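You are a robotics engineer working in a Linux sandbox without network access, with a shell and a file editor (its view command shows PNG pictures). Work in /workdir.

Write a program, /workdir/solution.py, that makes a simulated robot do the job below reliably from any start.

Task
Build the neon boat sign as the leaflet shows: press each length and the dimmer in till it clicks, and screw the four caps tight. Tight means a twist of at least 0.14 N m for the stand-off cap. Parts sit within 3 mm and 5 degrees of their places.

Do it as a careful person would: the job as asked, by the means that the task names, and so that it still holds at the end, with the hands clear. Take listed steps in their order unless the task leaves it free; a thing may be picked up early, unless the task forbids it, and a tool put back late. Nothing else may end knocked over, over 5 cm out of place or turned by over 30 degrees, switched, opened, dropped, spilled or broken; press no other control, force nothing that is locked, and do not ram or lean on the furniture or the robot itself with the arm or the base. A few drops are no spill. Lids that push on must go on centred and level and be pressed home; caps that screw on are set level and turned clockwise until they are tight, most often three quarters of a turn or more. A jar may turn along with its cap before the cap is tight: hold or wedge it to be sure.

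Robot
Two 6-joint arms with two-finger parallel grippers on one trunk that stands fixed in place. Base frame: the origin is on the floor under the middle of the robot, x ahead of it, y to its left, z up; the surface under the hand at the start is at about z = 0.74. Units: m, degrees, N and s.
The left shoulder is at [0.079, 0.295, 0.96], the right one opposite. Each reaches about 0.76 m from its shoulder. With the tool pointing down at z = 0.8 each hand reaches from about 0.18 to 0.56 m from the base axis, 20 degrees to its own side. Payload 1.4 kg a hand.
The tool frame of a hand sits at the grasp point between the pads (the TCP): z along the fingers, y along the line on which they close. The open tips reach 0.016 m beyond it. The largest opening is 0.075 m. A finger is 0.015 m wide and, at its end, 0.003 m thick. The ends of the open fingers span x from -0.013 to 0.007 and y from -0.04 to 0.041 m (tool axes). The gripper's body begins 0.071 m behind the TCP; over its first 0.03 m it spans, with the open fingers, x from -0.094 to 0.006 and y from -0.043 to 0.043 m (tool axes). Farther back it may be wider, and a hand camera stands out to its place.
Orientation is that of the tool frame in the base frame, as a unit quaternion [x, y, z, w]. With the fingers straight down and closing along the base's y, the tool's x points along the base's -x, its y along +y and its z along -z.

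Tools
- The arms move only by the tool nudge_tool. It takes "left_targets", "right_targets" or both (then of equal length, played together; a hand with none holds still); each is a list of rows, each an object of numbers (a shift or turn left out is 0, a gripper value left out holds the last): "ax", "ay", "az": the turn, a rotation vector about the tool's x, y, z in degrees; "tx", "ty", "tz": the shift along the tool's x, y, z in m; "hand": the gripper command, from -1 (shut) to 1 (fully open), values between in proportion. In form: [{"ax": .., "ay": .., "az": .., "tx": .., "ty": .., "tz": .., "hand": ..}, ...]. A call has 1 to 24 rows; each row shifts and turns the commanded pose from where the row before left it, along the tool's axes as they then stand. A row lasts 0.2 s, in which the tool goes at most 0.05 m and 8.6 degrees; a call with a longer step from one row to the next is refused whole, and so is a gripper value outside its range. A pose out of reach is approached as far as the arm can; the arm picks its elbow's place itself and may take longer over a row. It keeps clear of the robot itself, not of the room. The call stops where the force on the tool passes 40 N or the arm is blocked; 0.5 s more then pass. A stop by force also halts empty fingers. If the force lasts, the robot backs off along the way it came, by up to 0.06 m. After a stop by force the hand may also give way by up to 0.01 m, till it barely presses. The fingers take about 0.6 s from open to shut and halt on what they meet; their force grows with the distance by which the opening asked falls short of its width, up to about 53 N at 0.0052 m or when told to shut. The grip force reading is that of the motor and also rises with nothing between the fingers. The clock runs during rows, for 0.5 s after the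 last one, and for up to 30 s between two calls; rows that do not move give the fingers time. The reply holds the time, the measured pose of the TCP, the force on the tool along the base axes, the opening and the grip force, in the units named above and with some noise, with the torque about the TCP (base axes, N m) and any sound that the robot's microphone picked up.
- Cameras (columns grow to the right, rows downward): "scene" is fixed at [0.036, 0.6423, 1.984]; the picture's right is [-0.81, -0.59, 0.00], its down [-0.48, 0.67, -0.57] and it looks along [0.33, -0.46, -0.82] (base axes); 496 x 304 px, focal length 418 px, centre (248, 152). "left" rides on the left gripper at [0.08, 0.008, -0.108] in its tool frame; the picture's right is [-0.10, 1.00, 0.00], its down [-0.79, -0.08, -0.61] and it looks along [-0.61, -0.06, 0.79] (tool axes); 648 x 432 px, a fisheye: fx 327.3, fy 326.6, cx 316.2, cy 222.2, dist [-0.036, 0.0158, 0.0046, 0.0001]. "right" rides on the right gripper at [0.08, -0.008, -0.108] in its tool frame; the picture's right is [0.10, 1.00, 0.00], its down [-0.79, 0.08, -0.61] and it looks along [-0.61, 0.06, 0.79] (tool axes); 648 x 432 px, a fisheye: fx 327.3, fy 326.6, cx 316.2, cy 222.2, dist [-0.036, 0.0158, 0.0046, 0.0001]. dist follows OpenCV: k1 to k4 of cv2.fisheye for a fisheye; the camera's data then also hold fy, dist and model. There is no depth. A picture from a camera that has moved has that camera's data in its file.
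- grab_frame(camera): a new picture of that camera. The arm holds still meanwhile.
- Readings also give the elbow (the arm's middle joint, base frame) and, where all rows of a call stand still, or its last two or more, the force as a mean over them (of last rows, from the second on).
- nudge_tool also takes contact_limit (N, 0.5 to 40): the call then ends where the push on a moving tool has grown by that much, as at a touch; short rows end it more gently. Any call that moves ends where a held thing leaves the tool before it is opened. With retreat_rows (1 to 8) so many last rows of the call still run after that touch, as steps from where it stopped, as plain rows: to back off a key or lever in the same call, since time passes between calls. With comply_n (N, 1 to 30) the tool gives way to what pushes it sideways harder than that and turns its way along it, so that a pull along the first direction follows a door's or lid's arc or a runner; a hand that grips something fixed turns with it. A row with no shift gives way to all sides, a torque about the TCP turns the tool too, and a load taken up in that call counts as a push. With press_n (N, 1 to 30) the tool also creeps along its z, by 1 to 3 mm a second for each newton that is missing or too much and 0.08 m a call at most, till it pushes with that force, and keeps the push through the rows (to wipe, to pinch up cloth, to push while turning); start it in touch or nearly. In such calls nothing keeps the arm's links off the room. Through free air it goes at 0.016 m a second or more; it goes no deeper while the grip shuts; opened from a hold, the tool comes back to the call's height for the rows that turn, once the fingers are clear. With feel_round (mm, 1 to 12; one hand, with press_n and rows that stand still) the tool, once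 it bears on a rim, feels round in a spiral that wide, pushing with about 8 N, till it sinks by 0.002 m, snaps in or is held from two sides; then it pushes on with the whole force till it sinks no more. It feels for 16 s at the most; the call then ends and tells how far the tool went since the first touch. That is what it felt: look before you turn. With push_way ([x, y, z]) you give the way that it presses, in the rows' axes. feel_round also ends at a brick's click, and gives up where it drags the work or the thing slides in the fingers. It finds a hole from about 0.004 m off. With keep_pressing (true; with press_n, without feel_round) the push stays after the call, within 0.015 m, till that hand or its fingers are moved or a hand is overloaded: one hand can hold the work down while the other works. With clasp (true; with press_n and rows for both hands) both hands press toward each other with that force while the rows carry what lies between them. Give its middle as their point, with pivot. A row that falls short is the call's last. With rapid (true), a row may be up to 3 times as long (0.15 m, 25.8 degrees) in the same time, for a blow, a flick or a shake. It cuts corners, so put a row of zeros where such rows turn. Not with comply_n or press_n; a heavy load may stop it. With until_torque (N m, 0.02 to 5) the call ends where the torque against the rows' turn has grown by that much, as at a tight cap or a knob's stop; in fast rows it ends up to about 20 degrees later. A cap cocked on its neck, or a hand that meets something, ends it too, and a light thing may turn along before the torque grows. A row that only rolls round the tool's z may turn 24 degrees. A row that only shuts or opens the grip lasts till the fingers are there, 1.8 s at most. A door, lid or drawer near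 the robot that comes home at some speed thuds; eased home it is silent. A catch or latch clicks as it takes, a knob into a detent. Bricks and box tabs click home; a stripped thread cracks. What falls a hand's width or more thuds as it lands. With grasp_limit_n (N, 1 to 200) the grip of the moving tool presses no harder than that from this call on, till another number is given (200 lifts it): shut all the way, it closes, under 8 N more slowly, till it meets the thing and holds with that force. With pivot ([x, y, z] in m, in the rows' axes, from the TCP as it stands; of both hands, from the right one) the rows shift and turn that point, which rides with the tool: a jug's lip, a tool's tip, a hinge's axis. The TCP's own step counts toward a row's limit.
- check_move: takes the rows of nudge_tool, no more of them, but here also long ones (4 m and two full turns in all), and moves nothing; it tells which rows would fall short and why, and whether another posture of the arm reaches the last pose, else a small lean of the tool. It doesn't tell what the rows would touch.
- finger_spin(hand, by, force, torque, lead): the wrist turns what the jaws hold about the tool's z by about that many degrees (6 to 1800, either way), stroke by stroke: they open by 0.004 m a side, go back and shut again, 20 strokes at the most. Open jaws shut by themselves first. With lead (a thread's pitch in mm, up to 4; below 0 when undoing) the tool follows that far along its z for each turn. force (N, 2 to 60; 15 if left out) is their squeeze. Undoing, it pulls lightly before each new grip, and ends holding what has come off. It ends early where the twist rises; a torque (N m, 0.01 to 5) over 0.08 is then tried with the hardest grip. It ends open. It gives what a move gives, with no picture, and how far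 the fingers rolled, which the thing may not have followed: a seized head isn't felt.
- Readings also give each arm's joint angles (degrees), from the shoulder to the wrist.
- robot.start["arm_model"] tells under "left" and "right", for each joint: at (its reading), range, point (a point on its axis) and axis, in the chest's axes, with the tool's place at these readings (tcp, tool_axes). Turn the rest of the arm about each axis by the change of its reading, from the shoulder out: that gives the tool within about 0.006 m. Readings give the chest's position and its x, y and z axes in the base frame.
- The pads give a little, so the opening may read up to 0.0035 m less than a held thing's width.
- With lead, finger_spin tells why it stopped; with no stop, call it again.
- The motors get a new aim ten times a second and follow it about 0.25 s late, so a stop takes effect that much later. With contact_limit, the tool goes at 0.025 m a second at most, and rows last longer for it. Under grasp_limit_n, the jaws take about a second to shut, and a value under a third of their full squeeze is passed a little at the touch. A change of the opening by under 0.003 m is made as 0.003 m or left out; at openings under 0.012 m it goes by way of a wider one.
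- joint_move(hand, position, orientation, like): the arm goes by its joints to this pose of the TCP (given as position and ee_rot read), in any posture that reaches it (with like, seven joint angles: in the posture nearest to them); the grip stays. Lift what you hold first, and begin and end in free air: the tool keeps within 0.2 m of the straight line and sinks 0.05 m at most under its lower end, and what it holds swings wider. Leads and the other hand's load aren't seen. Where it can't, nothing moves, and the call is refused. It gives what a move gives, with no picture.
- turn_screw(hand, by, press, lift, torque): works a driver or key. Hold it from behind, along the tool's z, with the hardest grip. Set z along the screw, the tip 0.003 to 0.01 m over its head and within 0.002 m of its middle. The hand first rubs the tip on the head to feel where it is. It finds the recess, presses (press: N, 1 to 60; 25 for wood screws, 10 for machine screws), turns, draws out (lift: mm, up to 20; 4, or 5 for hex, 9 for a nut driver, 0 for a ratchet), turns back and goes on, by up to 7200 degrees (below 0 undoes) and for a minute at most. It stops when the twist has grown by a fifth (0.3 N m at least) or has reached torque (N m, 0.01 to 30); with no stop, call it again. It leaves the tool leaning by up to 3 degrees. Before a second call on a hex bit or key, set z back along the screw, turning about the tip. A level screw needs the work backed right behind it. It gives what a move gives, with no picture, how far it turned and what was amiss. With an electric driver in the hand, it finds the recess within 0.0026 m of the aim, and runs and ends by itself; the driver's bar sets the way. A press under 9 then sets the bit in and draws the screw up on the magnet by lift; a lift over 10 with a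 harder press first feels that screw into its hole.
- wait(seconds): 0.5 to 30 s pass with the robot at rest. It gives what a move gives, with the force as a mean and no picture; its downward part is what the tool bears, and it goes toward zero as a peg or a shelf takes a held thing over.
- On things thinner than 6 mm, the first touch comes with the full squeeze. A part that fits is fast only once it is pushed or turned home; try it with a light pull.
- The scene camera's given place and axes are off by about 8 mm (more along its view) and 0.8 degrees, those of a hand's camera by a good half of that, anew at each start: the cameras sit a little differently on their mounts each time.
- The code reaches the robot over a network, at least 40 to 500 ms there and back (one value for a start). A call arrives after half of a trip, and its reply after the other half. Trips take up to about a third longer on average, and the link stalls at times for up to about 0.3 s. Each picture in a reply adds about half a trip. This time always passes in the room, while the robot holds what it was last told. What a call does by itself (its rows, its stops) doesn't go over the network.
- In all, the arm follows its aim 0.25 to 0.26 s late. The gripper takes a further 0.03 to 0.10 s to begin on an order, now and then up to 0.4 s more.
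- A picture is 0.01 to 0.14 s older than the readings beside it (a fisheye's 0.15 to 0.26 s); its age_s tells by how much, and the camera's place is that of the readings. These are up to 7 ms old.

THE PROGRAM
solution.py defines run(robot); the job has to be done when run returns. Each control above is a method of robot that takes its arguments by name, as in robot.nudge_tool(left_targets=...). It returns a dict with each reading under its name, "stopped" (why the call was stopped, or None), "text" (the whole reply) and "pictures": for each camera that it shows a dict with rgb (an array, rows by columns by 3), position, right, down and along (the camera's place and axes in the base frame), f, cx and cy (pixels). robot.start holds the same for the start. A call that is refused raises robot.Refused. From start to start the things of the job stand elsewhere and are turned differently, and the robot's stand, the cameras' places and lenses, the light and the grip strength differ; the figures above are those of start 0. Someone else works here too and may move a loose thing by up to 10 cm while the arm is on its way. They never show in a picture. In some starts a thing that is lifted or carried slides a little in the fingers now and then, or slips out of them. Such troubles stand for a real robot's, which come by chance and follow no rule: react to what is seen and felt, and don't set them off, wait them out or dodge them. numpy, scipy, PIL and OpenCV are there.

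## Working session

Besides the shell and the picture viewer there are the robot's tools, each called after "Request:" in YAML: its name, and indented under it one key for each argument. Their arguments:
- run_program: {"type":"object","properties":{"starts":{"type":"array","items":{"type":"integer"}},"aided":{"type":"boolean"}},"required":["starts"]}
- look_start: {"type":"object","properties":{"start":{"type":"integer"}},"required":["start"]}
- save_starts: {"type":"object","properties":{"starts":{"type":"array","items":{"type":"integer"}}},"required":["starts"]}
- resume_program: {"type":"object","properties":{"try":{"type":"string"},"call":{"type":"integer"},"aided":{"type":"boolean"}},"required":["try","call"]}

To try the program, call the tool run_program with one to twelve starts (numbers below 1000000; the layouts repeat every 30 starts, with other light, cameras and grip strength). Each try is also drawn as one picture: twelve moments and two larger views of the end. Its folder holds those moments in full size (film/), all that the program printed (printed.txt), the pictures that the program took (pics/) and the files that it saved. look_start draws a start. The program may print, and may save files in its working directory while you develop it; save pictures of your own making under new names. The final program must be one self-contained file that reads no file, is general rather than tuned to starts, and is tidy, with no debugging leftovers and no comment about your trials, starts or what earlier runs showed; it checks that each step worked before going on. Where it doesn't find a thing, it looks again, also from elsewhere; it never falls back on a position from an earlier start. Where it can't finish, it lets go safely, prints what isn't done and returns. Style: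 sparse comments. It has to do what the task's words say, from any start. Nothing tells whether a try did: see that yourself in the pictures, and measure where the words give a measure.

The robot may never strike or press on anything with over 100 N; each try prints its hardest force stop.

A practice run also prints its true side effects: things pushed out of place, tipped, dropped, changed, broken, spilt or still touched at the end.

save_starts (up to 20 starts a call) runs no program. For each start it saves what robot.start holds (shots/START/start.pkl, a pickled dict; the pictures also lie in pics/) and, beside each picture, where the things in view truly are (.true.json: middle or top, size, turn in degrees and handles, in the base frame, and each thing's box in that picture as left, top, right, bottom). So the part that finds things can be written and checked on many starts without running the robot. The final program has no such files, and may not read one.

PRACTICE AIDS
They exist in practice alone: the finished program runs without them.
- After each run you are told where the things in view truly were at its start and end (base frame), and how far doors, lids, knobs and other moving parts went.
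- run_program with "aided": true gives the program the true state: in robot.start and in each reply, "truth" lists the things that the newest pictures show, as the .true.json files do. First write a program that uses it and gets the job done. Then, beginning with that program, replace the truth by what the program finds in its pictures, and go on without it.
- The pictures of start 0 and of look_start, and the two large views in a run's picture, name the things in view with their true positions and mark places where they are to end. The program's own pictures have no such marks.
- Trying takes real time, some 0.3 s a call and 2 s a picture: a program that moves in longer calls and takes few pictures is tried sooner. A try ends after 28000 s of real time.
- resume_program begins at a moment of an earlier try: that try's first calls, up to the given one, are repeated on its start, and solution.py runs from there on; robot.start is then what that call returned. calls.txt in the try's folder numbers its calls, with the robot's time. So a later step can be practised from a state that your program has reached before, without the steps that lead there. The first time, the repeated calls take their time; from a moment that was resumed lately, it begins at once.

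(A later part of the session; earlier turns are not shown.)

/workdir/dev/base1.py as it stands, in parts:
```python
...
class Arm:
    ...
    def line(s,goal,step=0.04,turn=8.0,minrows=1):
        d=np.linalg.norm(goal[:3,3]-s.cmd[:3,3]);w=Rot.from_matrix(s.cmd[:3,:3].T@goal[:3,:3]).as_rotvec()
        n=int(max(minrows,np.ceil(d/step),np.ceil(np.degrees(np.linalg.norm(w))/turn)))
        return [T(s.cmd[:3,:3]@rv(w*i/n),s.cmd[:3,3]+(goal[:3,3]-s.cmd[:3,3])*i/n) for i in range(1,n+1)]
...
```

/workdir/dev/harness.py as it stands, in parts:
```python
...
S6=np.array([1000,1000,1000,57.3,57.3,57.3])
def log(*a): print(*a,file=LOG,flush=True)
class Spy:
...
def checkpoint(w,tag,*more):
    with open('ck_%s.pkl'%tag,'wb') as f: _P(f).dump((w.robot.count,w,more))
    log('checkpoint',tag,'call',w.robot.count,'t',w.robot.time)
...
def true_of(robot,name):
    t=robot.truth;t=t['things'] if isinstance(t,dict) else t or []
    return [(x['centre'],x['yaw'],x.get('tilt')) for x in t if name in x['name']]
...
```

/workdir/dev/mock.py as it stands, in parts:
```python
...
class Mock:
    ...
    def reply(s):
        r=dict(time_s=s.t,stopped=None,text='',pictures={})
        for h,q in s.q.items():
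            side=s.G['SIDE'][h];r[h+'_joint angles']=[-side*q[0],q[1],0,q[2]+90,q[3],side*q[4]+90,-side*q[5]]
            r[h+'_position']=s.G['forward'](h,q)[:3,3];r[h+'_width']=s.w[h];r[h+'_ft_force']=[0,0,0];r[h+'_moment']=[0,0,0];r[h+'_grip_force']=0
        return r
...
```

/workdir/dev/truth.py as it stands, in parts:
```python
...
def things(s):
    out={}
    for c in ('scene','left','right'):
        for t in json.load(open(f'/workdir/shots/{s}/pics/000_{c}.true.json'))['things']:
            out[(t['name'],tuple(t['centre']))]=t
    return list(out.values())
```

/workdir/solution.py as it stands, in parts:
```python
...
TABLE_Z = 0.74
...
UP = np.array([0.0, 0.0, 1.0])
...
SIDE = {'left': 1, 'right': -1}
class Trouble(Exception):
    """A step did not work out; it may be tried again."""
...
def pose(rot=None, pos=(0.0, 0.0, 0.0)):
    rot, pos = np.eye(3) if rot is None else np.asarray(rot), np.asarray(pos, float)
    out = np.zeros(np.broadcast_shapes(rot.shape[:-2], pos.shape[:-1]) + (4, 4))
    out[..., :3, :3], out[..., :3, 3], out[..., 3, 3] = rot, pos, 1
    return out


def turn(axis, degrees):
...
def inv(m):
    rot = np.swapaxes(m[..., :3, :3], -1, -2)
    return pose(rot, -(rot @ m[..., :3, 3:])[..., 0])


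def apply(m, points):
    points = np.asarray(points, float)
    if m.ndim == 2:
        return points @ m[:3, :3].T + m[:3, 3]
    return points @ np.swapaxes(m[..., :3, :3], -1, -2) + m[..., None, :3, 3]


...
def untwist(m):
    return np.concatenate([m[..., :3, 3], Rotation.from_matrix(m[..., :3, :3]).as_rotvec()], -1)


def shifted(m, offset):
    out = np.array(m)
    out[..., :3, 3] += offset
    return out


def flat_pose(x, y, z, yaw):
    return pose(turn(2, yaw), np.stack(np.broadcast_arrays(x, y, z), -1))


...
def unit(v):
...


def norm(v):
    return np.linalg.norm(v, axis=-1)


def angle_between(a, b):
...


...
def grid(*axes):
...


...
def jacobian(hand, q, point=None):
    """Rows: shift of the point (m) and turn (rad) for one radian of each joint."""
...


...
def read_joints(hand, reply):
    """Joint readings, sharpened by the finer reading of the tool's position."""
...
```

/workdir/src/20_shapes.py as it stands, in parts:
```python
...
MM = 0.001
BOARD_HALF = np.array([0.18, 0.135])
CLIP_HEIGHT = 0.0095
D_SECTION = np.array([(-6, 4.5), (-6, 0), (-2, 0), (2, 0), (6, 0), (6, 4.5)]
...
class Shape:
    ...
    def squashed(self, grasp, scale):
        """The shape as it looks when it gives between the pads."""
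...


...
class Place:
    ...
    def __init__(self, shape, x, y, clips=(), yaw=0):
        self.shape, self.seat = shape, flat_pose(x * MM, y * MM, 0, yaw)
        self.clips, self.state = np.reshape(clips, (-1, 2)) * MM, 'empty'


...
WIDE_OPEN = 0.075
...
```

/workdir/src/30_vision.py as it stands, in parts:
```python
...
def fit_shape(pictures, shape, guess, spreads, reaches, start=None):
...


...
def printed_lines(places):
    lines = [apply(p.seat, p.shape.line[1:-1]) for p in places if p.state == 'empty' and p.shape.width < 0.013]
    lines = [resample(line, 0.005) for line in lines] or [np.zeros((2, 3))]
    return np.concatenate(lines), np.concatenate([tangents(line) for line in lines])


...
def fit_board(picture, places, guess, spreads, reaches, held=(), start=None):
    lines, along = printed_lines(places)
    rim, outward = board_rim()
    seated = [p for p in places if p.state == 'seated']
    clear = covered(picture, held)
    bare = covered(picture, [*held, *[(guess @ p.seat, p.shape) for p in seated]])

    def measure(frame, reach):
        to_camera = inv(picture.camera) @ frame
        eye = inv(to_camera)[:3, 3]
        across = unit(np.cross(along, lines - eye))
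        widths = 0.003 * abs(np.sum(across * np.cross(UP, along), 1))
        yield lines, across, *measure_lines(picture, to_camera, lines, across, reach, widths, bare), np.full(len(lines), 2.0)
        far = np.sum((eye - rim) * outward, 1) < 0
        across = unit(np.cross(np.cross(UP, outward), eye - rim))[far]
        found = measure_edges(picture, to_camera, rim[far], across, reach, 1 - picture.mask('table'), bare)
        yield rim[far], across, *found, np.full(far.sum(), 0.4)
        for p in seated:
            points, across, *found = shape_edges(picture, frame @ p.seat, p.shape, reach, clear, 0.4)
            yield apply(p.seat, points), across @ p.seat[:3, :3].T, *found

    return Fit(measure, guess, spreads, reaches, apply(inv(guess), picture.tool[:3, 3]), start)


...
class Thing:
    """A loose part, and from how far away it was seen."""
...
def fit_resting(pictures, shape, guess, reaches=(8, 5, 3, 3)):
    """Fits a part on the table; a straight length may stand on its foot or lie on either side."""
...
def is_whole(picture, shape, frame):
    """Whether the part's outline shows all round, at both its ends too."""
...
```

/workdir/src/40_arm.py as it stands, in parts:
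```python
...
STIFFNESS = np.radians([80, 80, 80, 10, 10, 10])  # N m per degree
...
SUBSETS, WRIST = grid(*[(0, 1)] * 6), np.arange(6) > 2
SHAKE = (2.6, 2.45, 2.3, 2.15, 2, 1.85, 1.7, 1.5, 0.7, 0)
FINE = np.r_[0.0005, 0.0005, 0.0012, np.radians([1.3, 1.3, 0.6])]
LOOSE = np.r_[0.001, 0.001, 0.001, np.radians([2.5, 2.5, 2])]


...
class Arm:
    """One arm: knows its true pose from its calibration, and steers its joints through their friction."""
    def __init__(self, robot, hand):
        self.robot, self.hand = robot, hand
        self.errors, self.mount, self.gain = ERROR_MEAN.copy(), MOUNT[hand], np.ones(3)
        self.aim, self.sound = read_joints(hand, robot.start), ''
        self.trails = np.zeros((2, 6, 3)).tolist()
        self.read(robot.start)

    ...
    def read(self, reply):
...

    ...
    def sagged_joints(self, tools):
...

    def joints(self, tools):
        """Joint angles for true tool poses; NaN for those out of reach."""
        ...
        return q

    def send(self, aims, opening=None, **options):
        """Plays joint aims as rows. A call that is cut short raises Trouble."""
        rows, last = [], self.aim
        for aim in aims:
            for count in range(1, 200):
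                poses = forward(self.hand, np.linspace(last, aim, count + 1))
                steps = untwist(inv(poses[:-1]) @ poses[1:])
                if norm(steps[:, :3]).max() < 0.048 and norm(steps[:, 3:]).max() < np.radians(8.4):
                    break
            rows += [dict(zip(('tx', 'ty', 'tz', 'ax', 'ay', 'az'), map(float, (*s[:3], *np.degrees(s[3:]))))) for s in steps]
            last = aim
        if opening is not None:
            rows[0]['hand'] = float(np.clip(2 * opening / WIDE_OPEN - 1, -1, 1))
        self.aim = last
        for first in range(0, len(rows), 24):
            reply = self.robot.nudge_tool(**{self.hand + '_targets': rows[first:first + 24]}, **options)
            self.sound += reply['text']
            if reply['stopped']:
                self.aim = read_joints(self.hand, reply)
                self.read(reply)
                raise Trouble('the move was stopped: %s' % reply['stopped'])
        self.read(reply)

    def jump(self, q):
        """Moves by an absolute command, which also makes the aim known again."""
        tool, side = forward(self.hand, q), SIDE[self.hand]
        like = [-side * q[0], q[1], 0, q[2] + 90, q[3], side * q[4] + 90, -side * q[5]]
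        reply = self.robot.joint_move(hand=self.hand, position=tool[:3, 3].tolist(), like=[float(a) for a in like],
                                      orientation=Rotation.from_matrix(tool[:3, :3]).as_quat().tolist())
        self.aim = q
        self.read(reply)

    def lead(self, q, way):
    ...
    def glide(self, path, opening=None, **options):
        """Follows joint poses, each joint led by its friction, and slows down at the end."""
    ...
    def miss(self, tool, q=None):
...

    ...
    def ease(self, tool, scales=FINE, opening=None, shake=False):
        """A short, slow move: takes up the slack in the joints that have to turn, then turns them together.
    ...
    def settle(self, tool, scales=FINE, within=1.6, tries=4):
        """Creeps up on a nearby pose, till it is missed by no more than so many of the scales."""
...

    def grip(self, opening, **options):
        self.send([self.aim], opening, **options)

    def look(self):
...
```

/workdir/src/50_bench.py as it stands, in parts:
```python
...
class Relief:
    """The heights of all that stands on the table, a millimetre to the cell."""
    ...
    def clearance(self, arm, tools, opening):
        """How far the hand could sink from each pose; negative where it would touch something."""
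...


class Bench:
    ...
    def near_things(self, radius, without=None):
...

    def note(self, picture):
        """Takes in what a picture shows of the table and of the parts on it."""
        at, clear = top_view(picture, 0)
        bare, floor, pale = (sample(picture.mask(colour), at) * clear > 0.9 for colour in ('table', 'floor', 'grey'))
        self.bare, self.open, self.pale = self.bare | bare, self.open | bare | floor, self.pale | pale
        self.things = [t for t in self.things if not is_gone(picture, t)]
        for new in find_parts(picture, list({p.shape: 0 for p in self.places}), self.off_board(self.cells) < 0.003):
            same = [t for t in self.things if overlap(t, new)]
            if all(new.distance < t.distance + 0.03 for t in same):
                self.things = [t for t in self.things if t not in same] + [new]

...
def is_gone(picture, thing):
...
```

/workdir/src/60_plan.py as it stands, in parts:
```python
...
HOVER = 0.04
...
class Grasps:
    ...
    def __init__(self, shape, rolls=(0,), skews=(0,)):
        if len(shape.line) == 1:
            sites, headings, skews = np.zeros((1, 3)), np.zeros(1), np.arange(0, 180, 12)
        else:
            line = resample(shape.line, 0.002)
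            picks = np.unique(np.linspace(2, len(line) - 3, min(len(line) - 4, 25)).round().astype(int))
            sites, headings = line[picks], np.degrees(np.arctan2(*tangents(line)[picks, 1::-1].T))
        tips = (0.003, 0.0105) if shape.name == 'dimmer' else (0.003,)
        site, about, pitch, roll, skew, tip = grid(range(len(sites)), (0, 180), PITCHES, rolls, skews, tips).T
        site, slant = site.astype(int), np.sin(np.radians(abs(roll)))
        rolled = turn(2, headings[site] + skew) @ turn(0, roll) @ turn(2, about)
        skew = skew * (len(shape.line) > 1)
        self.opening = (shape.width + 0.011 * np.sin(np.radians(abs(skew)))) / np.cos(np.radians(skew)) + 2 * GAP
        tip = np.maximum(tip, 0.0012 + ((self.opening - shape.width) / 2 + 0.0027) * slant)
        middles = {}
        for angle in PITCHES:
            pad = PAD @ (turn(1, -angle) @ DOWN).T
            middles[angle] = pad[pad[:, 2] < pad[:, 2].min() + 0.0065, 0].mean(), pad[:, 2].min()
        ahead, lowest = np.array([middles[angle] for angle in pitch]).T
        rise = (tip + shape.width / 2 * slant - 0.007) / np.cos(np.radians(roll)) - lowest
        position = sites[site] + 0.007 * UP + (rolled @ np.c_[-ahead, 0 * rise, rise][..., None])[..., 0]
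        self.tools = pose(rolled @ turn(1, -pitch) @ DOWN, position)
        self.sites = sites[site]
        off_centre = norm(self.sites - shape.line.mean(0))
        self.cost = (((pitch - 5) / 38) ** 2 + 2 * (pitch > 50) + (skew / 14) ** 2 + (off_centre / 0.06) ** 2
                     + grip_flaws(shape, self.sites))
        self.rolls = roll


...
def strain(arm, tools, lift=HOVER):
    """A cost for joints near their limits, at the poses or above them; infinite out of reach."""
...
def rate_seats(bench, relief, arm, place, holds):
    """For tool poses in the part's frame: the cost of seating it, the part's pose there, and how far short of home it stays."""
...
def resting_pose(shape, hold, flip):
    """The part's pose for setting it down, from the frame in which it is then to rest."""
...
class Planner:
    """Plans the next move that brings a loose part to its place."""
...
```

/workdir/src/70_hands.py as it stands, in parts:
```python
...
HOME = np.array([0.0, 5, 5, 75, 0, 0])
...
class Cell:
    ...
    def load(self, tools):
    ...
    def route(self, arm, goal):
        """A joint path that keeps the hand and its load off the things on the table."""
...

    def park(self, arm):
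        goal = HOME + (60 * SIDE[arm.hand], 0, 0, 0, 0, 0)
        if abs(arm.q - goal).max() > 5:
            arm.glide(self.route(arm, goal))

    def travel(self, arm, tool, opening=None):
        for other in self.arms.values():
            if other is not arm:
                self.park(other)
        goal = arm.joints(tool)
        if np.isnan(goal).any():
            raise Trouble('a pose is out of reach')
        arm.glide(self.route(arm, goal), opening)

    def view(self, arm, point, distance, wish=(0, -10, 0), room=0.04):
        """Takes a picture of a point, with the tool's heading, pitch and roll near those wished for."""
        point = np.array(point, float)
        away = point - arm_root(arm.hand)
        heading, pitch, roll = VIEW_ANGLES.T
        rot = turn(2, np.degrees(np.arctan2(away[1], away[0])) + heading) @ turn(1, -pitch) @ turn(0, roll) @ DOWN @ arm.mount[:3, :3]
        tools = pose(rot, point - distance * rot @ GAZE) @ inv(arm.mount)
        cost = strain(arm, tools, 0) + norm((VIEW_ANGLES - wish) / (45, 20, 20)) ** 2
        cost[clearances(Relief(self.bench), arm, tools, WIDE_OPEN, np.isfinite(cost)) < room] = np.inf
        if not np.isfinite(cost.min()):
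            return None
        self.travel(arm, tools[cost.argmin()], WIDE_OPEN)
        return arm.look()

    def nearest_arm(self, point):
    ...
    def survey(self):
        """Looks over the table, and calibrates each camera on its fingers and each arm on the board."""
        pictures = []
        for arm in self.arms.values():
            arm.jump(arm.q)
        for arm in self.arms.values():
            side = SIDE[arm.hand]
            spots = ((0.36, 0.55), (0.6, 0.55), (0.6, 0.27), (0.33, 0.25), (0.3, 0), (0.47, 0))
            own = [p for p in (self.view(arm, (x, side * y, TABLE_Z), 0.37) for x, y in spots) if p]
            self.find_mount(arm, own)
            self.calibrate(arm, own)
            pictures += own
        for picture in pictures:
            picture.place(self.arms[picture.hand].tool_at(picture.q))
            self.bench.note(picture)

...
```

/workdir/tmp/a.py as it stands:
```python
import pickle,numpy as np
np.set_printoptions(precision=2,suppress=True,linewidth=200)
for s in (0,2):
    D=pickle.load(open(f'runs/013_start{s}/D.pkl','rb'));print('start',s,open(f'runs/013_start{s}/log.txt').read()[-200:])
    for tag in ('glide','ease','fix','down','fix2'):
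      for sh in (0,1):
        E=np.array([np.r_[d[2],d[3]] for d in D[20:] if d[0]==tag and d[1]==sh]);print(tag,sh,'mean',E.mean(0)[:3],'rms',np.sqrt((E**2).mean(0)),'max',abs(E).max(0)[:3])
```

```bash
cd /workdir; sed -i 's/013_/014_/g' tmp/a.py; python3 tmp/a.py
```

```text
start 0 [[0.04, -0.04, -0.01, 0.2, 0.12, 0.03], [0.03, -0.26, -0.06, 0.0, 0.0, -0.04]]

glide 0 mean [0.61 0.39 1.71] rms [1.32 0.9  1.93 0.19 0.24 0.42] max [2.5  1.51 3.7 ]
glide 1 mean [0.79 0.34 0.81] rms [1.39 0.67 1.24 0.25 0.3  0.15] max [2.86 1.6  2.45]
ease 0 mean [-1.06 -0.28 -0.52] rms [2.04 0.58 2.   0.64 1.32 0.26] max [4.16 1.51 3.36]
ease 1 mean [-0.2   0.07  0.44] rms [0.95 0.36 1.28 0.72 1.6  0.31] max [1.83 0.77 2.58]
fix 0 mean [-0.66  0.08  0.08] rms [0.96 0.38 1.12 0.6  1.37 0.15] max [1.56 0.61 2.  ]
fix 1 mean [ 0.77 -0.17  0.75] rms [1.33 0.41 1.63 0.84 1.76 0.12] max [3.07 0.77 3.68]
down 0 mean [-0.75  0.   -0.37] rms [1.63 0.55 1.46 0.75 2.06 0.27] max [3.42 0.98 2.04]
down 1 mean [0.15 0.67 1.04] rms [0.56 0.86 1.34 1.01 2.45 0.16] max [1.05 1.5  2.94]
fix2 0 mean [-0.69  0.16 -0.12] rms [1.06 0.63 1.02 0.82 2.07 0.3 ] max [2.01 1.47 1.95]
fix2 1 mean [ 0.56 -0.17  0.81] rms [0.84 1.02 1.04 1.21 2.5  0.13] max [1.81 1.9  2.3 ]
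start 2 [[-0.13, 0.0, -0.23, 0.39, 0.14, 0.0], [0.12, 0.05, -0.38, 0.05, 0.0, 0.0]]

glide 0 mean [1.62 0.51 1.5 ] rms [1.99 1.59 2.08 0.29 0.4  0.26] max [3.72 2.89 4.73]
glide 1 mean [ 1.35 -0.4   0.45] rms [1.68 0.96 1.03 0.31 0.27 0.22] max [2.82 1.74 2.8 ]
ease 0 mean [ 0.08  0.2  -0.56] rms [2.71 0.4  2.39 0.47 1.34 0.19] max [5.29 0.63 4.11]
ease 1 mean [-0.07  0.2  -0.18] rms [1.49 0.44 1.36 0.53 1.43 0.14] max [2.22 0.76 2.72]
fix 0 mean [-0.17 -0.02  0.33] rms [1.11 0.3  1.76 0.6  1.28 0.18] max [2.5  0.55 3.5 ]
fix 1 mean [0.41 0.16 0.36] rms [1.02 0.33 1.54 0.61 1.55 0.09] max [1.88 0.53 3.58]
down 0 mean [-0.17  0.2  -0.55] rms [1.49 0.28 2.78 0.8  1.92 0.31] max [2.69 0.49 6.91]
down 1 mean [0.53 0.59 0.97] rms [0.9  1.09 1.61 0.95 2.29 0.09] max [1.68 2.41 3.19]
fix2 0 mean [-0.65  0.08 -0.29] rms [1.12 0.51 2.33 0.78 1.85 0.29] max [2.62 0.99 6.33]
fix2 1 mean [ 0.41 -0.08 -0.8 ] rms [0.85 0.6  1.85 1.08 2.12 0.11] max [1.55 0.91 3.8 ]
```

```bash
cd /workdir; python3 - <<'E'
import pickle,numpy as np
np.set_printoptions(precision=2,suppress=True,linewidth=200)
for s in (0,2):
    D=pickle.load(open(f'runs/014_start{s}/D.pkl','rb'))
    for tag in ('fix','down','fix2'):
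        E=np.array([d[4] for d in D if d[0]==tag and d[1]==1]);print(s,tag,E.mean(0)[3:],E.std(0)[3:])
    for i in range(45,70): d=D[i];print(d[0],d[1],d[2],d[3],d[4],round(d[5]-D[i-1][5],1))
E
```

```text
0 fix [-0.2  -0.04  0.  ] [0.16 0.07 0.06]
0 down [-0.17  0.05  0.05] [0.11 0.1  0.1 ]
0 fix2 [-0.2   0.01  0.01] [0.15 0.11 0.07]
glide 1 [1.23 0.75 0.88] [ 0.18 -0.27 -0.14] [-0.48 -1.67  1.06  0.92 -0.91  1.05] 2.8
ease 1 [-1.03 -0.13 -1.28] [-0.43 -1.78  0.17] [-0.27  1.35  0.88 -1.05  0.91  0.7 ] 2.1
fix 1 [-0.37 -0.15 -0.91] [-0.36 -1.98 -0.12] [-0.29  1.02  0.78 -0.01  0.11  0.05] 3.6
down 1 [1.05 0.85 0.78] [-0.28 -3.46 -0.  ] [-0.12  0.97  0.65 -0.24  0.13  0.09] 3.7
fix2 1 [1.23 1.01 1.  ] [-0.5  -3.44  0.04] [ 0.04  0.79  0.46 -0.27  0.19  0.06] 3.2
glide 0 [ 1.08 -1.13  1.97] [-0.27 -0.3  -0.22] [ 0.53  1.57 -1.48 -0.93  0.76 -0.78] 3.1
ease 0 [-1.11 -0.65 -0.69] [ 0.34 -1.3  -0.29] [ 0.42  1.38 -0.78 -1.39 -1.18 -0.55] 1.9
fix 0 [-0.18  0.45 -0.34] [ 0.71 -1.4  -0.19] [ 0.38  1.11 -0.67  1.03 -1.15  1.09] 1.4
down 0 [-1.19 -0.43 -1.47] [ 0.82 -1.82  0.12] [ 0.22  1.72 -0.55 -1.01 -0.88  1.12] 1.7
fix2 0 [-1.29  0.36 -0.06] [ 0.92 -1.86 -0.28] [ 0.27  1.22 -0.43  1.34 -0.81 -0.72] 1.4
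glide 1 [0.82 0.7  1.14] [ 0.2  -0.34 -0.03] [-0.47 -2.33  1.27 -1.49 -0.67 -0.57] 2.5
ease 1 [0.56 0.77 1.33] [-0.25 -1.73  0.58] [-0.3   1.43  1.17 -1.34 -0.68  0.69] 1.8
fix 1 [ 3.07 -0.07  3.68] [-0.47 -2.21 -0.02] [-0.21  1.18  0.58 -0.36 -0.06 -0.04] 3.7
down 1 [ 0.21  0.83 -0.21] [-0.45 -1.93  0.08] [-0.09  1.69  0.43 -0.12  0.09 -0.02] 3.6
fix2 1 [-0.29 -0.56  0.1 ] [-0.77 -1.82 -0.04] [-0.12  1.35  0.34  0.02  0.03 -0.09] 3.3
glide 0 [ 1.6  -0.51  0.47] [-0.29 -0.21 -0.12] [ 0.59 -1.49  0.77  1.09  0.82 -0.72] 2.6
ease 0 [-1.56  0.09 -1.31] [ 0.23 -1.23 -0.31] [ 0.52  1.39  0.59 -0.9  -1.08 -0.38] 2.1
fix 0 [-1.34  0.06 -1.1 ] [ 0.28 -1.28 -0.02] [ 0.45  1.58  0.51  1.18 -0.85  0.84] 1.4
down 0 [-0.25 -0.13 -1.17] [ 0.73 -2.41 -0.06] [ 0.33  1.37  0.44 -1.24 -0.69  0.72] 1.7
fix2 0 [-0.03 -0.36 -0.67] [ 0.77 -2.49 -0.1 ] [ 0.24  1.03  0.37 -1.08 -0.57  0.6 ] 1.2
glide 1 [ 0.85 -0.44  0.03] [ 0.13 -0.25  0.04] [-0.57  1.26 -1.05  0.7  -0.96  0.75] 3.1
ease 1 [-0.47 -0.17  0.06] [ 0.44 -1.87 -0.09] [-0.44  1.24 -0.8  -1.18 -0.89 -0.93] 2.0
fix 1 [-0.91  0.44  0.23] [ 0.4  -1.8   0.07] [-0.26  0.98 -0.66  0.08 -0.03 -0.  ] 3.6
down 1 [0.33 0.85 1.11] [ 0.63 -3.07 -0.19] [-0.15  1.05 -0.42 -0.21  0.18  0.2 ] 3.7
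fix2 1 [ 0.74 -0.41  0.65] [ 0.26 -3.35 -0.02] [-0.11  0.81 -0.28 -0.41 -0.07 -0.01] 3.2
2 fix [-0.1   0.08 -0.02] [0.16 0.07 0.1 ]
2 down [-0.04  0.17  0.07] [0.13 0.09 0.07]
2 fix2 [-0.19  0.09 -0.01] [0.12 0.07 0.12]
glide 1 [ 0.82 -1.03  0.12] [ 0.22 -0.2  -0.4 ] [-0.89 -1.62  0.9   0.8  -0.79  0.95] 2.8
ease 1 [1.51 0.62 0.1 ] [ 0.52 -2.36  0.28] [-0.57  1.31  0.39 -0.91 -1.04  0.78] 1.8
fix 1 [0.94 0.02 0.3 ] [ 0.2  -2.19 -0.15] [-0.47  1.07  0.27 -0.16  0.08  0.11] 3.5
down 1 [0.97 0.9  0.95] [ 0.2  -3.17 -0.01] [-0.25  1.01  0.13 -0.02  0.13  0.1 ] 3.5
fix2 1 [0.78 0.12 0.92] [-0.11 -3.15 -0.1 ] [-0.2   0.8   0.11 -0.21  0.12  0.05] 3.1
glide 0 [ 1.71 -1.25  1.56] [-0.1  -0.33 -0.03] [ 0.63  1.73 -1.7  -0.83  0.99 -0.97] 2.9
ease 0 [-2.01  0.14 -1.6 ] [ 0.48 -0.66 -0.1 ] [ 0.54  1.83 -1.46 -0.55 -1.02 -0.62] 1.7
fix 0 [-0.19 -0.1   0.42] [ 0.73 -1.17  0.05] [ 0.41  1.28 -1.23  1.1  -0.75  0.84] 1.3
down 0 [2.15 0.18 3.06] [ 1.29 -2.54  0.08] [ 0.37  1.25 -0.9  -1.41 -0.59  0.71] 1.4
fix2 0 [-0.36  0.93  2.42] [ 1.09 -2.03  0.18] [ 0.4  -2.54 -0.69 -1.26 -0.49  0.6 ] 1.5
glide 1 [2.82 0.15 2.8 ] [ 0.51 -0.56 -0.03] [-0.77 -2.16  0.44 -1.03  0.01  0.76] 2.2
ease 1 [1.67 0.41 2.72] [ 0.45 -1.6  -0.03] [-0.6   1.54  0.22 -1.08 -0.07  1.02] 1.7
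fix 1 [1.42 0.31 1.17] [ 0.3  -1.52  0.1 ] [-0.48 -2.32  0.25 -0.42  0.13 -0.05] 3.5
down 1 [1.68 0.71 3.19] [ 0.38 -2.25  0.04] [-0.38  1.48  0.1  -0.13  0.21  0.08] 3.9
fix2 1 [ 1.06 -0.19 -0.06] [ 0.03 -1.99 -0.02] [-0.3  -2.19  0.13 -0.38 -0.03 -0.01] 3.5
glide 0 [ 1.6  -0.81  1.45] [-0.01 -0.3  -0.26] [ 0.56 -1.73  0.58  1.05  1.05 -0.72] 2.4
ease 0 [-0.62  0.44 -1.32] [ 0.78 -1.29 -0.14] [ 0.5   1.57  0.31 -0.77 -0.93  1.04] 1.9
fix 0 [0.1  0.14 0.57] [ 0.88 -1.58  0.24] [ 0.41  1.45  0.23 -0.62 -0.77  1.  ] 1.1
down 0 [-0.59  0.1  -1.19] [ 1.02 -2.16  0.27] [ 0.37  1.52  0.11 -0.86 -0.72  0.85] 1.3
fix2 0 [-0.96  0.08 -0.  ] [ 1.01 -2.19  0.28] [ 0.33  1.51  0.1  -0.57 -0.63  0.72] 1.0
glide 1 [ 0.2  -0.01  0.84] [ 0.18 -0.01  0.04] [-0.7   1.35 -1.37  1.08 -0.84  0.75] 2.9
ease 1 [-2.16  0.36 -2.24] [ 0.48 -1.09  0.06] [-0.58  1.77 -1.14 -0.67 -0.69  0.63] 1.7
fix 1 [0.36 0.52 3.58] [ 0.76 -2.16 -0.06] [-0.47  1.14 -0.95  0.18  0.17  0.03] 3.5
down 1 [0.21 1.12 1.45] [ 1.05 -2.88 -0.15] [-0.38  1.08 -0.63 -0.12  0.37  0.09] 3.5
fix2 1 [-0.09  0.91 -0.27] [ 0.79 -2.86  0.08] [-0.23 -1.94 -0.48 -0.09  0.17 -0.06] 3.5
```

```bash
cd /workdir
cat > dev/build.py <<'E'
import sys,glob
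s='\n\n'.join(open(f).read().rstrip()+'\n' for f in sorted(glob.glob('/workdir/src/*.py')))
if not sys.argv[1:]: s=''.join(l for l in s.splitlines(True) if not l.rstrip().endswith('#dbg'))
for f in sys.argv[1:]: s+='\n\n'+open(f).read()
open('/workdir/solution.py','w').write(s);compile(s,'s','exec');print(len(s.splitlines()),'lines')
E
python3 - <<'E'
def sub(f,*pairs):
    s=open(f).read()
    for a,b in zip(pairs[::2],pairs[1::2]):
        assert s.count(a)==1,(f,a,s.count(a));s=s.replace(a,b)
    open(f,'w').write(s)
sub('src/20_shapes.py',"CLIP_HEIGHT = 0.0095","CLIP_HEIGHT, SEAT_HEIGHT = 0.009, 0.002",
 "flat_pose(x * MM, y * MM, 0, yaw)","flat_pose(x * MM, y * MM, SEAT_HEIGHT, yaw)")
sub('src/30_vision.py',"apply(p.seat, p.shape.line[1:-1]) for","apply(p.seat, p.shape.line[1:-1]) * (1, 1, 0) for",
 """    seated = [p for p in places if p.state == 'seated']
""","""    seated = [p for p in places if p.state == 'seated' and p.shape.width < 0.013]
""","*[(guess @ p.seat, p.shape) for p in seated]])","*[(guess @ p.seat, p.shape) for p in places if p.state != 'empty']])")
sub('src/40_arm.py',
"SHAKE = (2.6, 2.45, 2.3, 2.15, 2, 1.85, 1.7, 1.5, 0.7, 0)\n","""SHAKE = (2.6, 2.45, 2.3, 2.15, 2, 1.85, 1.7, 1.5, 0.7, 0)
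MOST_LEAD = 10.2  # a joint that is led farther counts as blocked
PUSHES = grid(*[np.linspace(-0.4, 0.4, 17)] * 2, (-1,))
""",
"self.aim, self.sound = read_joints(hand, robot.start), ''","self.aim, self.adrift, self.sound = read_joints(hand, robot.start), True, ''",
"""                self.aim = read_joints(self.hand, reply)
""","""                self.aim, self.adrift = read_joints(self.hand, reply), True
""",
"""        self.aim = q
        self.read(reply)
""","""        self.aim, self.adrift = q, False
        self.sound += reply['text']
        self.read(reply)
""",
"""    def send(self, aims""","""    def near(self, tool, offset):
        \"\"\"The shifted pose, leaned so that the sticky elbow need not turn on the way between the two.\"\"\"
        q = self.sagged_joints(tool)
        leans = Rotation.from_rotvec(np.outer(np.linspace(-0.06, 0.06, 41), turn(2, np.nan_to_num(q[0]))[:, 1]))
        tools = pose(leans.as_matrix() @ tool[:3, :3], tool[:3, 3] + offset)
        bend = abs(self.joints(tools)[:, 2] - self.joints(tool)[2])
        return shifted(tool, offset) if np.isnan(bend).all() else tools[np.nanargmin(bend)]

    def send(self, aims""",
"""    def grip(self""","""    def pushes(self, q, point):
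        \"\"\"For pushes of various slants: the joints' leads for each newton downward, and the most newtons to be had.\"\"\"
        leads = PUSHES @ jacobian(self.hand, q, point)[:3] / STIFFNESS
        return leads, MOST_LEAD / abs(leads).max(1)

    def push(self, point, force):
        \"\"\"Bears down on what the hand touches; slants the push where the joints could not give it otherwise.\"\"\"
        leads, most = self.pushes(self.q, point)
        best = (np.minimum(most, force) - 8 * norm(PUSHES[:, :2]) ** 2).argmax()
        aim = self.q + leads[best] * min(most[best], force)
        self.send([*np.linspace(self.aim, aim, int(abs(aim - self.aim).max() / 2.5) + 2)[1:], aim])
        log('    push %.0f of %.0f slant'%(force,most[best]),PUSHES[best,:2],'F',self.force,'lead',self.aim-self.q,'w %.1f'%(self.width*1000),'snap' in self.sound) #dbg

    def grip(self""")
sub('src/50_bench.py',"""    def note(self, picture):""","""    def remove(self, thing):
        self.bare |= self.near_things(0.008) & ~self.near_things(0.008, thing)
        self.open |= self.near_things(0.02) & ~self.near_things(0.02, thing)
        self.things.remove(thing)

    def note(self, picture):""",
"""        self.things = [t for t in self.things if not is_gone(picture, t)]
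""","""        for thing in [t for t in self.things if is_gone(picture, t)]:
            self.remove(thing)
""")
sub('src/60_plan.py',"tips = (0.003, 0.0105) if shape.name == 'dimmer' else (0.003,)",
"tips = (0.0025, 0.009) if 0.015 < shape.radius < 0.032 and rolls == (0,) else (0.0025,)",
"        self.cost = (((pitch - 5) / 38) ** 2 + 2 * (pitch > 50)","        self.cost = (((pitch - 5) / 38) ** 2 + 2 * (pitch > 50) + (tip > 0.008)")
sub('src/70_hands.py',"""        for arm in self.arms.values():
            arm.jump(arm.q)
        for arm in self.arms.values():
            side""","""        for arm in self.arms.values():
            side""",
"""    def park(self, arm):
        goal = HOME + (60 * SIDE[arm.hand], 0, 0, 0, 0, 0)
        if abs(arm.q - goal).max() > 5:
            arm.glide(self.route(arm, goal))

    def travel(self, arm, tool, opening=None):
        for other in self.arms.values():
            if other is not arm:
                self.park(other)
        goal = arm.joints(tool)
        if np.isnan(goal).any():
            raise Trouble('a pose is out of reach')
        arm.glide(self.route(arm, goal), opening)
""","""    def travel(self, arm, tools, opening=None):
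        \"\"\"Goes to the first of the poses and on through the others, with the other arm out of the way.\"\"\"
        goals = arm.joints(np.array(tools))
        if np.isnan(goals).any():
            raise Trouble('a pose is out of reach')
        for other in self.arms.values():
            if other.adrift:
                other.jump(other.q)
            parked = HOME + (60 * SIDE[other.hand], 0, 0, 0, 0, 0)
            if other is not arm and abs(other.q - parked).max() > 5:
                other.glide(self.route(other, parked))
        arm.glide([*self.route(arm, goals[0]), *goals[1:]], opening)
""","self.travel(arm, tools[cost.argmin()], WIDE_OPEN)","self.travel(arm, [tools[cost.argmin()]], WIDE_OPEN)")
E
cat > src/80_work.py <<'E'
# ---------------------------------------------------------------- picking and placing

GRIP_FORCE = 45
PRESSES = (12, 15, 18, 21, 24, 27, 30, 33, 36, 36)


def way_out(tool):
    """Upward along the plane of the pads."""
    closing = tool[:3, 1]
    return unit(UP - closing * closing[2])


def tolerances(shape):
    """What is a small error in placing this part: shifts and turns about the base's axes."""
    tilt, yaw = min(0.0012 / shape.radius, 0.04), min(0.0006 / shape.radius, 0.03)
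    return np.array([0.0005, 0.0005, 0.0012, tilt, tilt, yaw])


class Worker(Cell):
    def widest_opening(self, arm, tool, least, without=None):
        relief = Relief(self.bench, without)
        room = relief.clearance(arm, tool, least)
        for extra in (0.012, 0.008, 0.004):
            if all(relief.clearance(arm, tool, least + e) >= min(room, 0.001) for e in np.arange(0.002, extra + 0.003, 0.002)):
                return least + extra
        return least

    def spot_again(self, thing, picture):
        """Brings a part's pose up to date; tells whether it lies as it was thought to."""
        shape, fit = fit_resting([picture], thing.shape, thing.pose, (16, 10, 6, 4, 3))
        log('  spot',thing.shape.name,fit.count,'%.2f'%fit.share,is_whole(picture,shape,fit.pose),shape is thing.shape,untwist(inv(thing.pose)@fit.pose)*S6) #dbg
        if fit.share < 0.8 or not is_whole(picture, shape, fit.pose):
            return False
        same = shape is thing.shape and (shape.name == 'cap' or abs(untwist(inv(thing.pose) @ fit.pose)[5]) < 0.15)
        thing.shape, thing.pose, thing.distance = shape, fit.pose, norm(fit.pose[:3, 3] - picture.camera[:3, 3])
        return same

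    def take(self, move):
        arm, thing = move.arm, move.thing
        tool = thing.pose @ move.hold
        overlooks = np.r_[tool @ pose(None, np.outer((0.09, 0.07, 0.05), -UP)), [shifted(tool, HOVER * UP)]]
        self.travel(arm, [overlooks[np.isfinite(strain(arm, overlooks, 0)).argmax()]], WIDE_OPEN)
        above = arm.look()
        if not self.spot_again(thing, above):
            self.bench.note(above)
            raise Trouble('the %s does not lie as it was seen' % thing.shape.name)
        tool = thing.pose @ move.hold
        opening = self.widest_opening(arm, tool, move.opening)
        way = way_out(tool)
        arm.glide(arm.joints(np.array([shifted(tool, 0.04 * way), arm.near(tool, 0.02 * way)])), opening)
        close = arm.look()
        fit = fit_shape([close], thing.shape, thing.pose, (0.003, 0.003, 0.001, 0.3, 0.3, 2), (8, 5, 3))
        log('  close',fit.count,'%.2f'%fit.share,untwist(inv(thing.pose)@fit.pose)*S6,'open',opening) #dbg
        if fit.share < 0.6:
            raise Trouble('the %s has moved' % thing.shape.name)
        thing.pose = fit.pose
        tool = thing.pose @ move.hold
        arm.ease(tool, LOOSE)
        arm.settle(tool, LOOSE, 1.8, 3)
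        self.grasp = inv(thing.pose) @ arm.tool
        log('  grip miss',arm.miss(tool)*S6) #dbg
        arm.grip(0, grasp_limit_n=GRIP_FORCE)
        if not self.fills_grip(arm, thing.shape):
            raise Trouble('the fingers have missed the %s' % thing.shape.name)
        self.bench.remove(thing)
        self.held = thing.shape
        arm.glide(arm.joints(np.array([shifted(arm.tool, HOVER * UP)])))
        self.check_hold(arm, arm.look())

    def fills_grip(self, arm, shape):
        return max(shape.width - 0.011, 0.003) < arm.width < shape.width + 0.004

    def check_hold(self, arm, picture):
        """Finds how the part sits in the fingers; gives its pose and its shape as squashed by them."""
        def attempt(scale, reaches):
            shape = self.held.squashed(self.grasp, scale)
            return fit_shape([picture], shape, arm.tool @ inv(self.grasp), (0.002, 0.002, 0.002, 3, 3, 3), reaches), shape

        before=self.grasp #dbg
        if not self.fills_grip(arm, self.held):
            raise Trouble('the %s has slipped out' % self.held.name)
        likely = min((arm.width + 0.0003) / self.held.width, 1)
        self.grasp = inv(attempt(likely, (14, 10, 6, 4))[0].pose) @ arm.tool
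        scales = {1, *np.minimum(likely + np.arange(-0.06, 0.07, 0.02), 1)}
        fit, shape = min((attempt(scale, (5, 3, 3)) for scale in scales), key=lambda a: a[0].misfit)
        self.grasp = inv(fit.pose) @ arm.tool
        log('  hold pic',picture.number,'w %.1f'%(arm.width*1000),fit.count,'%.2f %.2f'%(fit.share,fit.misfit),untwist(before@inv(self.grasp))*S6) #dbg
        return fit.pose, shape

    def let_go(self, arm, opening):
        """Opens the fingers and draws them off the part."""
        self.held = None
        arm.grip(opening)
        tool, way = arm.tool, way_out(arm.tool)
        arm.ease(shifted(tool, 0.008 * way), LOOSE)
        arm.glide(arm.joints(np.array([shifted(tool, 0.016 * way), shifted(tool, 0.016 * way + 0.026 * UP)])))

    def put(self, arm, spot, flip):
        shape = self.held
        tool = spot @ resting_pose(shape, self.grasp, flip) @ self.grasp
        self.travel(arm, [shifted(tool, HOVER * UP), arm.near(tool, 0.014 * UP)])
        self.check_hold(arm, arm.look())
        tool = spot @ resting_pose(shape, self.grasp, flip) @ self.grasp
        arm.ease(shifted(tool, -0.003 * UP), LOOSE)
        log('  put miss',arm.miss(tool)*S6,'F',arm.force) #dbg
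        if arm.miss(tool)[2] < -0.006:
            raise Trouble('something is in the way of the %s' % shape.name)
        lies = spot @ flat_pose(*(inv(spot) @ arm.tool @ inv(tool) @ spot)[:2, 3], 0, 0)
        self.bench.things.append(Thing(shape.upright if flip else shape, lies, 0.6))
        self.let_go(arm, shape.width + (0.006 if flip else 0.012))
        arm.look() #dbg

    def sight(self, arm, board):
        """Finds the held part and the board in one picture; gives the board's pose as this arm sees it."""
        picture = arm.look()
        held = [self.check_hold(arm, picture)] if self.held else []
        fit = fit_board(picture, self.bench.places, board, (0.004, 0.004, 0.003, 1, 1, 1), (8, 5, 3, 3), held)
        log('  board',fit.count,'%.2f'%fit.share,untwist(inv(board)@fit.pose)*S6,'sd',np.sqrt(np.diag(fit.covariance))*S6) #dbg
        if fit.share < 0.5:
            raise Trouble('the board is not where it was')
        return fit.pose

    def lower_onto(self, arm, place):
        """Brings the held part down into its place; gives the board's pose and the tool's pose there."""
        cost, seats, _ = rate_seats(self.bench, Relief(self.bench), arm, place, self.grasp[None])
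        if not np.isfinite(cost[0]):
            raise Trouble('the %s cannot be seated from this grip' % place.shape.name)
        board, scales = self.bench.board, tolerances(place.shape)
        seat = inv(board) @ seats[0]

        def target(height=None):
            tool = board @ seat @ self.grasp
            if height is None:
                return tool
            hover = arm.near(tool, height * UP)
            lowest = apply(inv(board) @ hover @ inv(self.grasp), place.shape.points)[:, 2].min()
            return arm.near(tool, (2 * height - lowest) * UP)

        self.travel(arm, [shifted(target(), HOVER * UP), target(0.024)])
        board = self.sight(arm, board)
        for _ in range(4):
            arm.ease(target(0.0125), scales)
            board = self.sight(arm, board)
            arm.settle(target(0.0125), scales)
            log('  hover miss',arm.miss(target(0.0125))*S6) #dbg
            arm.ease(shifted(target(), -0.002 * UP), scales, shake=True)
            log('  down miss',arm.miss(target())*S6,'F',arm.force) #dbg
            rest = arm.aim
            arm.push(arm.tool[:3, 3], 5)
            log('  touch miss',arm.miss(target())*S6) #dbg
            board = self.sight(arm, board)
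            off = apply(inv(board @ seat) @ arm.tool @ inv(self.grasp), place.shape.line) - place.shape.line
            log('  off',off[[0,len(off)//2,-1]].ravel()*1000,true_of(self.robot,place.shape.name)) #dbg
            if off[:, 2].max() < 0.004 and norm(off[:, :2]).max() < 0.003:
                return board, rest
            arm.send([rest])
        raise Trouble('the %s does not go into its place' % place.shape.name)

    def press(self, arm, point, rest):
        """Presses harder and harder till the click, then eases off; tells whether it came."""
        for force in PRESSES:
            if 'snap' in arm.sound:
                break
            try:
                arm.push(point, force)
            except Trouble:
                break
        arm.jump(rest)
        log('  relaxed',arm.aim-arm.q,arm.force,self.robot.time) #dbg
        return 'snap' in arm.sound

    def seat(self, arm, place):
        arm.sound = ''
        board, rest = self.lower_onto(arm, place)
        clicked = self.press(arm, apply(arm.tool, (0, 0, 0.01)), rest)
        log('  PRESSED',place.shape.name,clicked) #dbg
        place.state = 'seated' if clicked else 'loose'
        self.let_go(arm, self.widest_opening(arm, arm.tool, place.shape.width + 0.006))
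        self.sight(arm, board)
        log('  end',true_of(self.robot,place.shape.name)) #dbg
E
cat > src/90_job.py <<'E'
# ---------------------------------------------------------------- the job

class Job(Worker):
    def candidates(self, place):
        seat = (self.bench.board @ place.seat)[:3, 3]
        return sorted((t for t in self.bench.things if t.shape.upright is place.shape), key=lambda t: norm(t.pose[:3, 3] - seat))

    def search(self, place):
        """Looks for a part all over the table."""
        for x, y in grid((0.3, 0.48, 0.66), (-0.62, -0.44, -0.26, 0.26, 0.44, 0.62)):
            picture = self.view(self.nearest_arm((x, y)), (x, y, TABLE_Z), 0.27)
            if picture:
                self.bench.note(picture)
            if self.candidates(place):
                return
        raise Trouble('the %s is nowhere to be seen' % place.shape.name)

    def advance(self, place):
        """One move toward filling a place."""
        if not self.candidates(place):
            self.search(place)
        move = Planner(self.bench, list(self.arms.values()), self.candidates(place)[0], place).best()
        if not move:
            raise Trouble('there is no way to take the %s' % place.shape.name)
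        log('MOVE',place.shape.name,move.arm.hand,'cost %.1f'%move.cost,'spot',None if move.spot is None else move.spot[:2,3],'flip',move.flip,'from',move.thing.pose[:2,3],'hold',move.hold[:3,3]*1000,'tilt %.0f'%angle_between(move.hold[:3,2],-UP),'t',self.robot.time,'call',self.robot.count) #dbg
        self.busy = move.arm
        self.take(move)
        if move.spot is None:
            self.seat(move.arm, place)
        else:
            self.put(move.arm, move.spot, move.flip)

    def recover(self):
        arm = self.busy
        if self.held and self.fills_grip(arm, self.held):
            arm.glide(arm.joints(np.array([shifted(arm.tool, 0.03 * UP)])))
            raise SystemError #dbg
        else:
            self.let_go(arm, max(arm.width, 0.025))

    def fill(self, place):
        for _ in range(6):
            if place.state != 'empty':
                return
            try:
                self.advance(place)
            except Trouble as trouble:
                log('TROUBLE',trouble) #dbg
                self.recover()
E
cat > dev/x7.py <<'E'
@guarded
def run(robot):
    robot=Spy(robot);job=Job(robot);job.survey();checkpoint(job,'survey')
    log([(t.shape.name,t.pose[:2,3].round(3).tolist()) for t in job.bench.things])
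    for i,place in enumerate(job.bench.places[:15]):
        job.fill(place);checkpoint(job,'%02d'%i)
E
python3 dev/build.py dev/harness.py dev/x7.py; grep -n "^def\|^class" dev/harness.py | head -20; ls -la runs/008_start0/*.pkl
```

```text
1686 lines
5:def log(*a): print(*a,file=LOG,flush=True)
6:class Spy:
21:def look(arm):
25:class _P(pickle.Pickler):
29:def checkpoint(w,tag,*more):
32:def restore(robot,path):
39:def true_of(robot,name):
42:def guarded(f):
-rw-r--r-- 1 agent agent  246042 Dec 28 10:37 runs/008_start0/calls.pkl
-rw-r--r-- 1 agent agent 5502115 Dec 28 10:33 runs/008_start0/ck_grasp.pkl
-rw-r--r-- 1 agent agent 5497292 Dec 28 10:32 runs/008_start0/ck_survey.pkl
```

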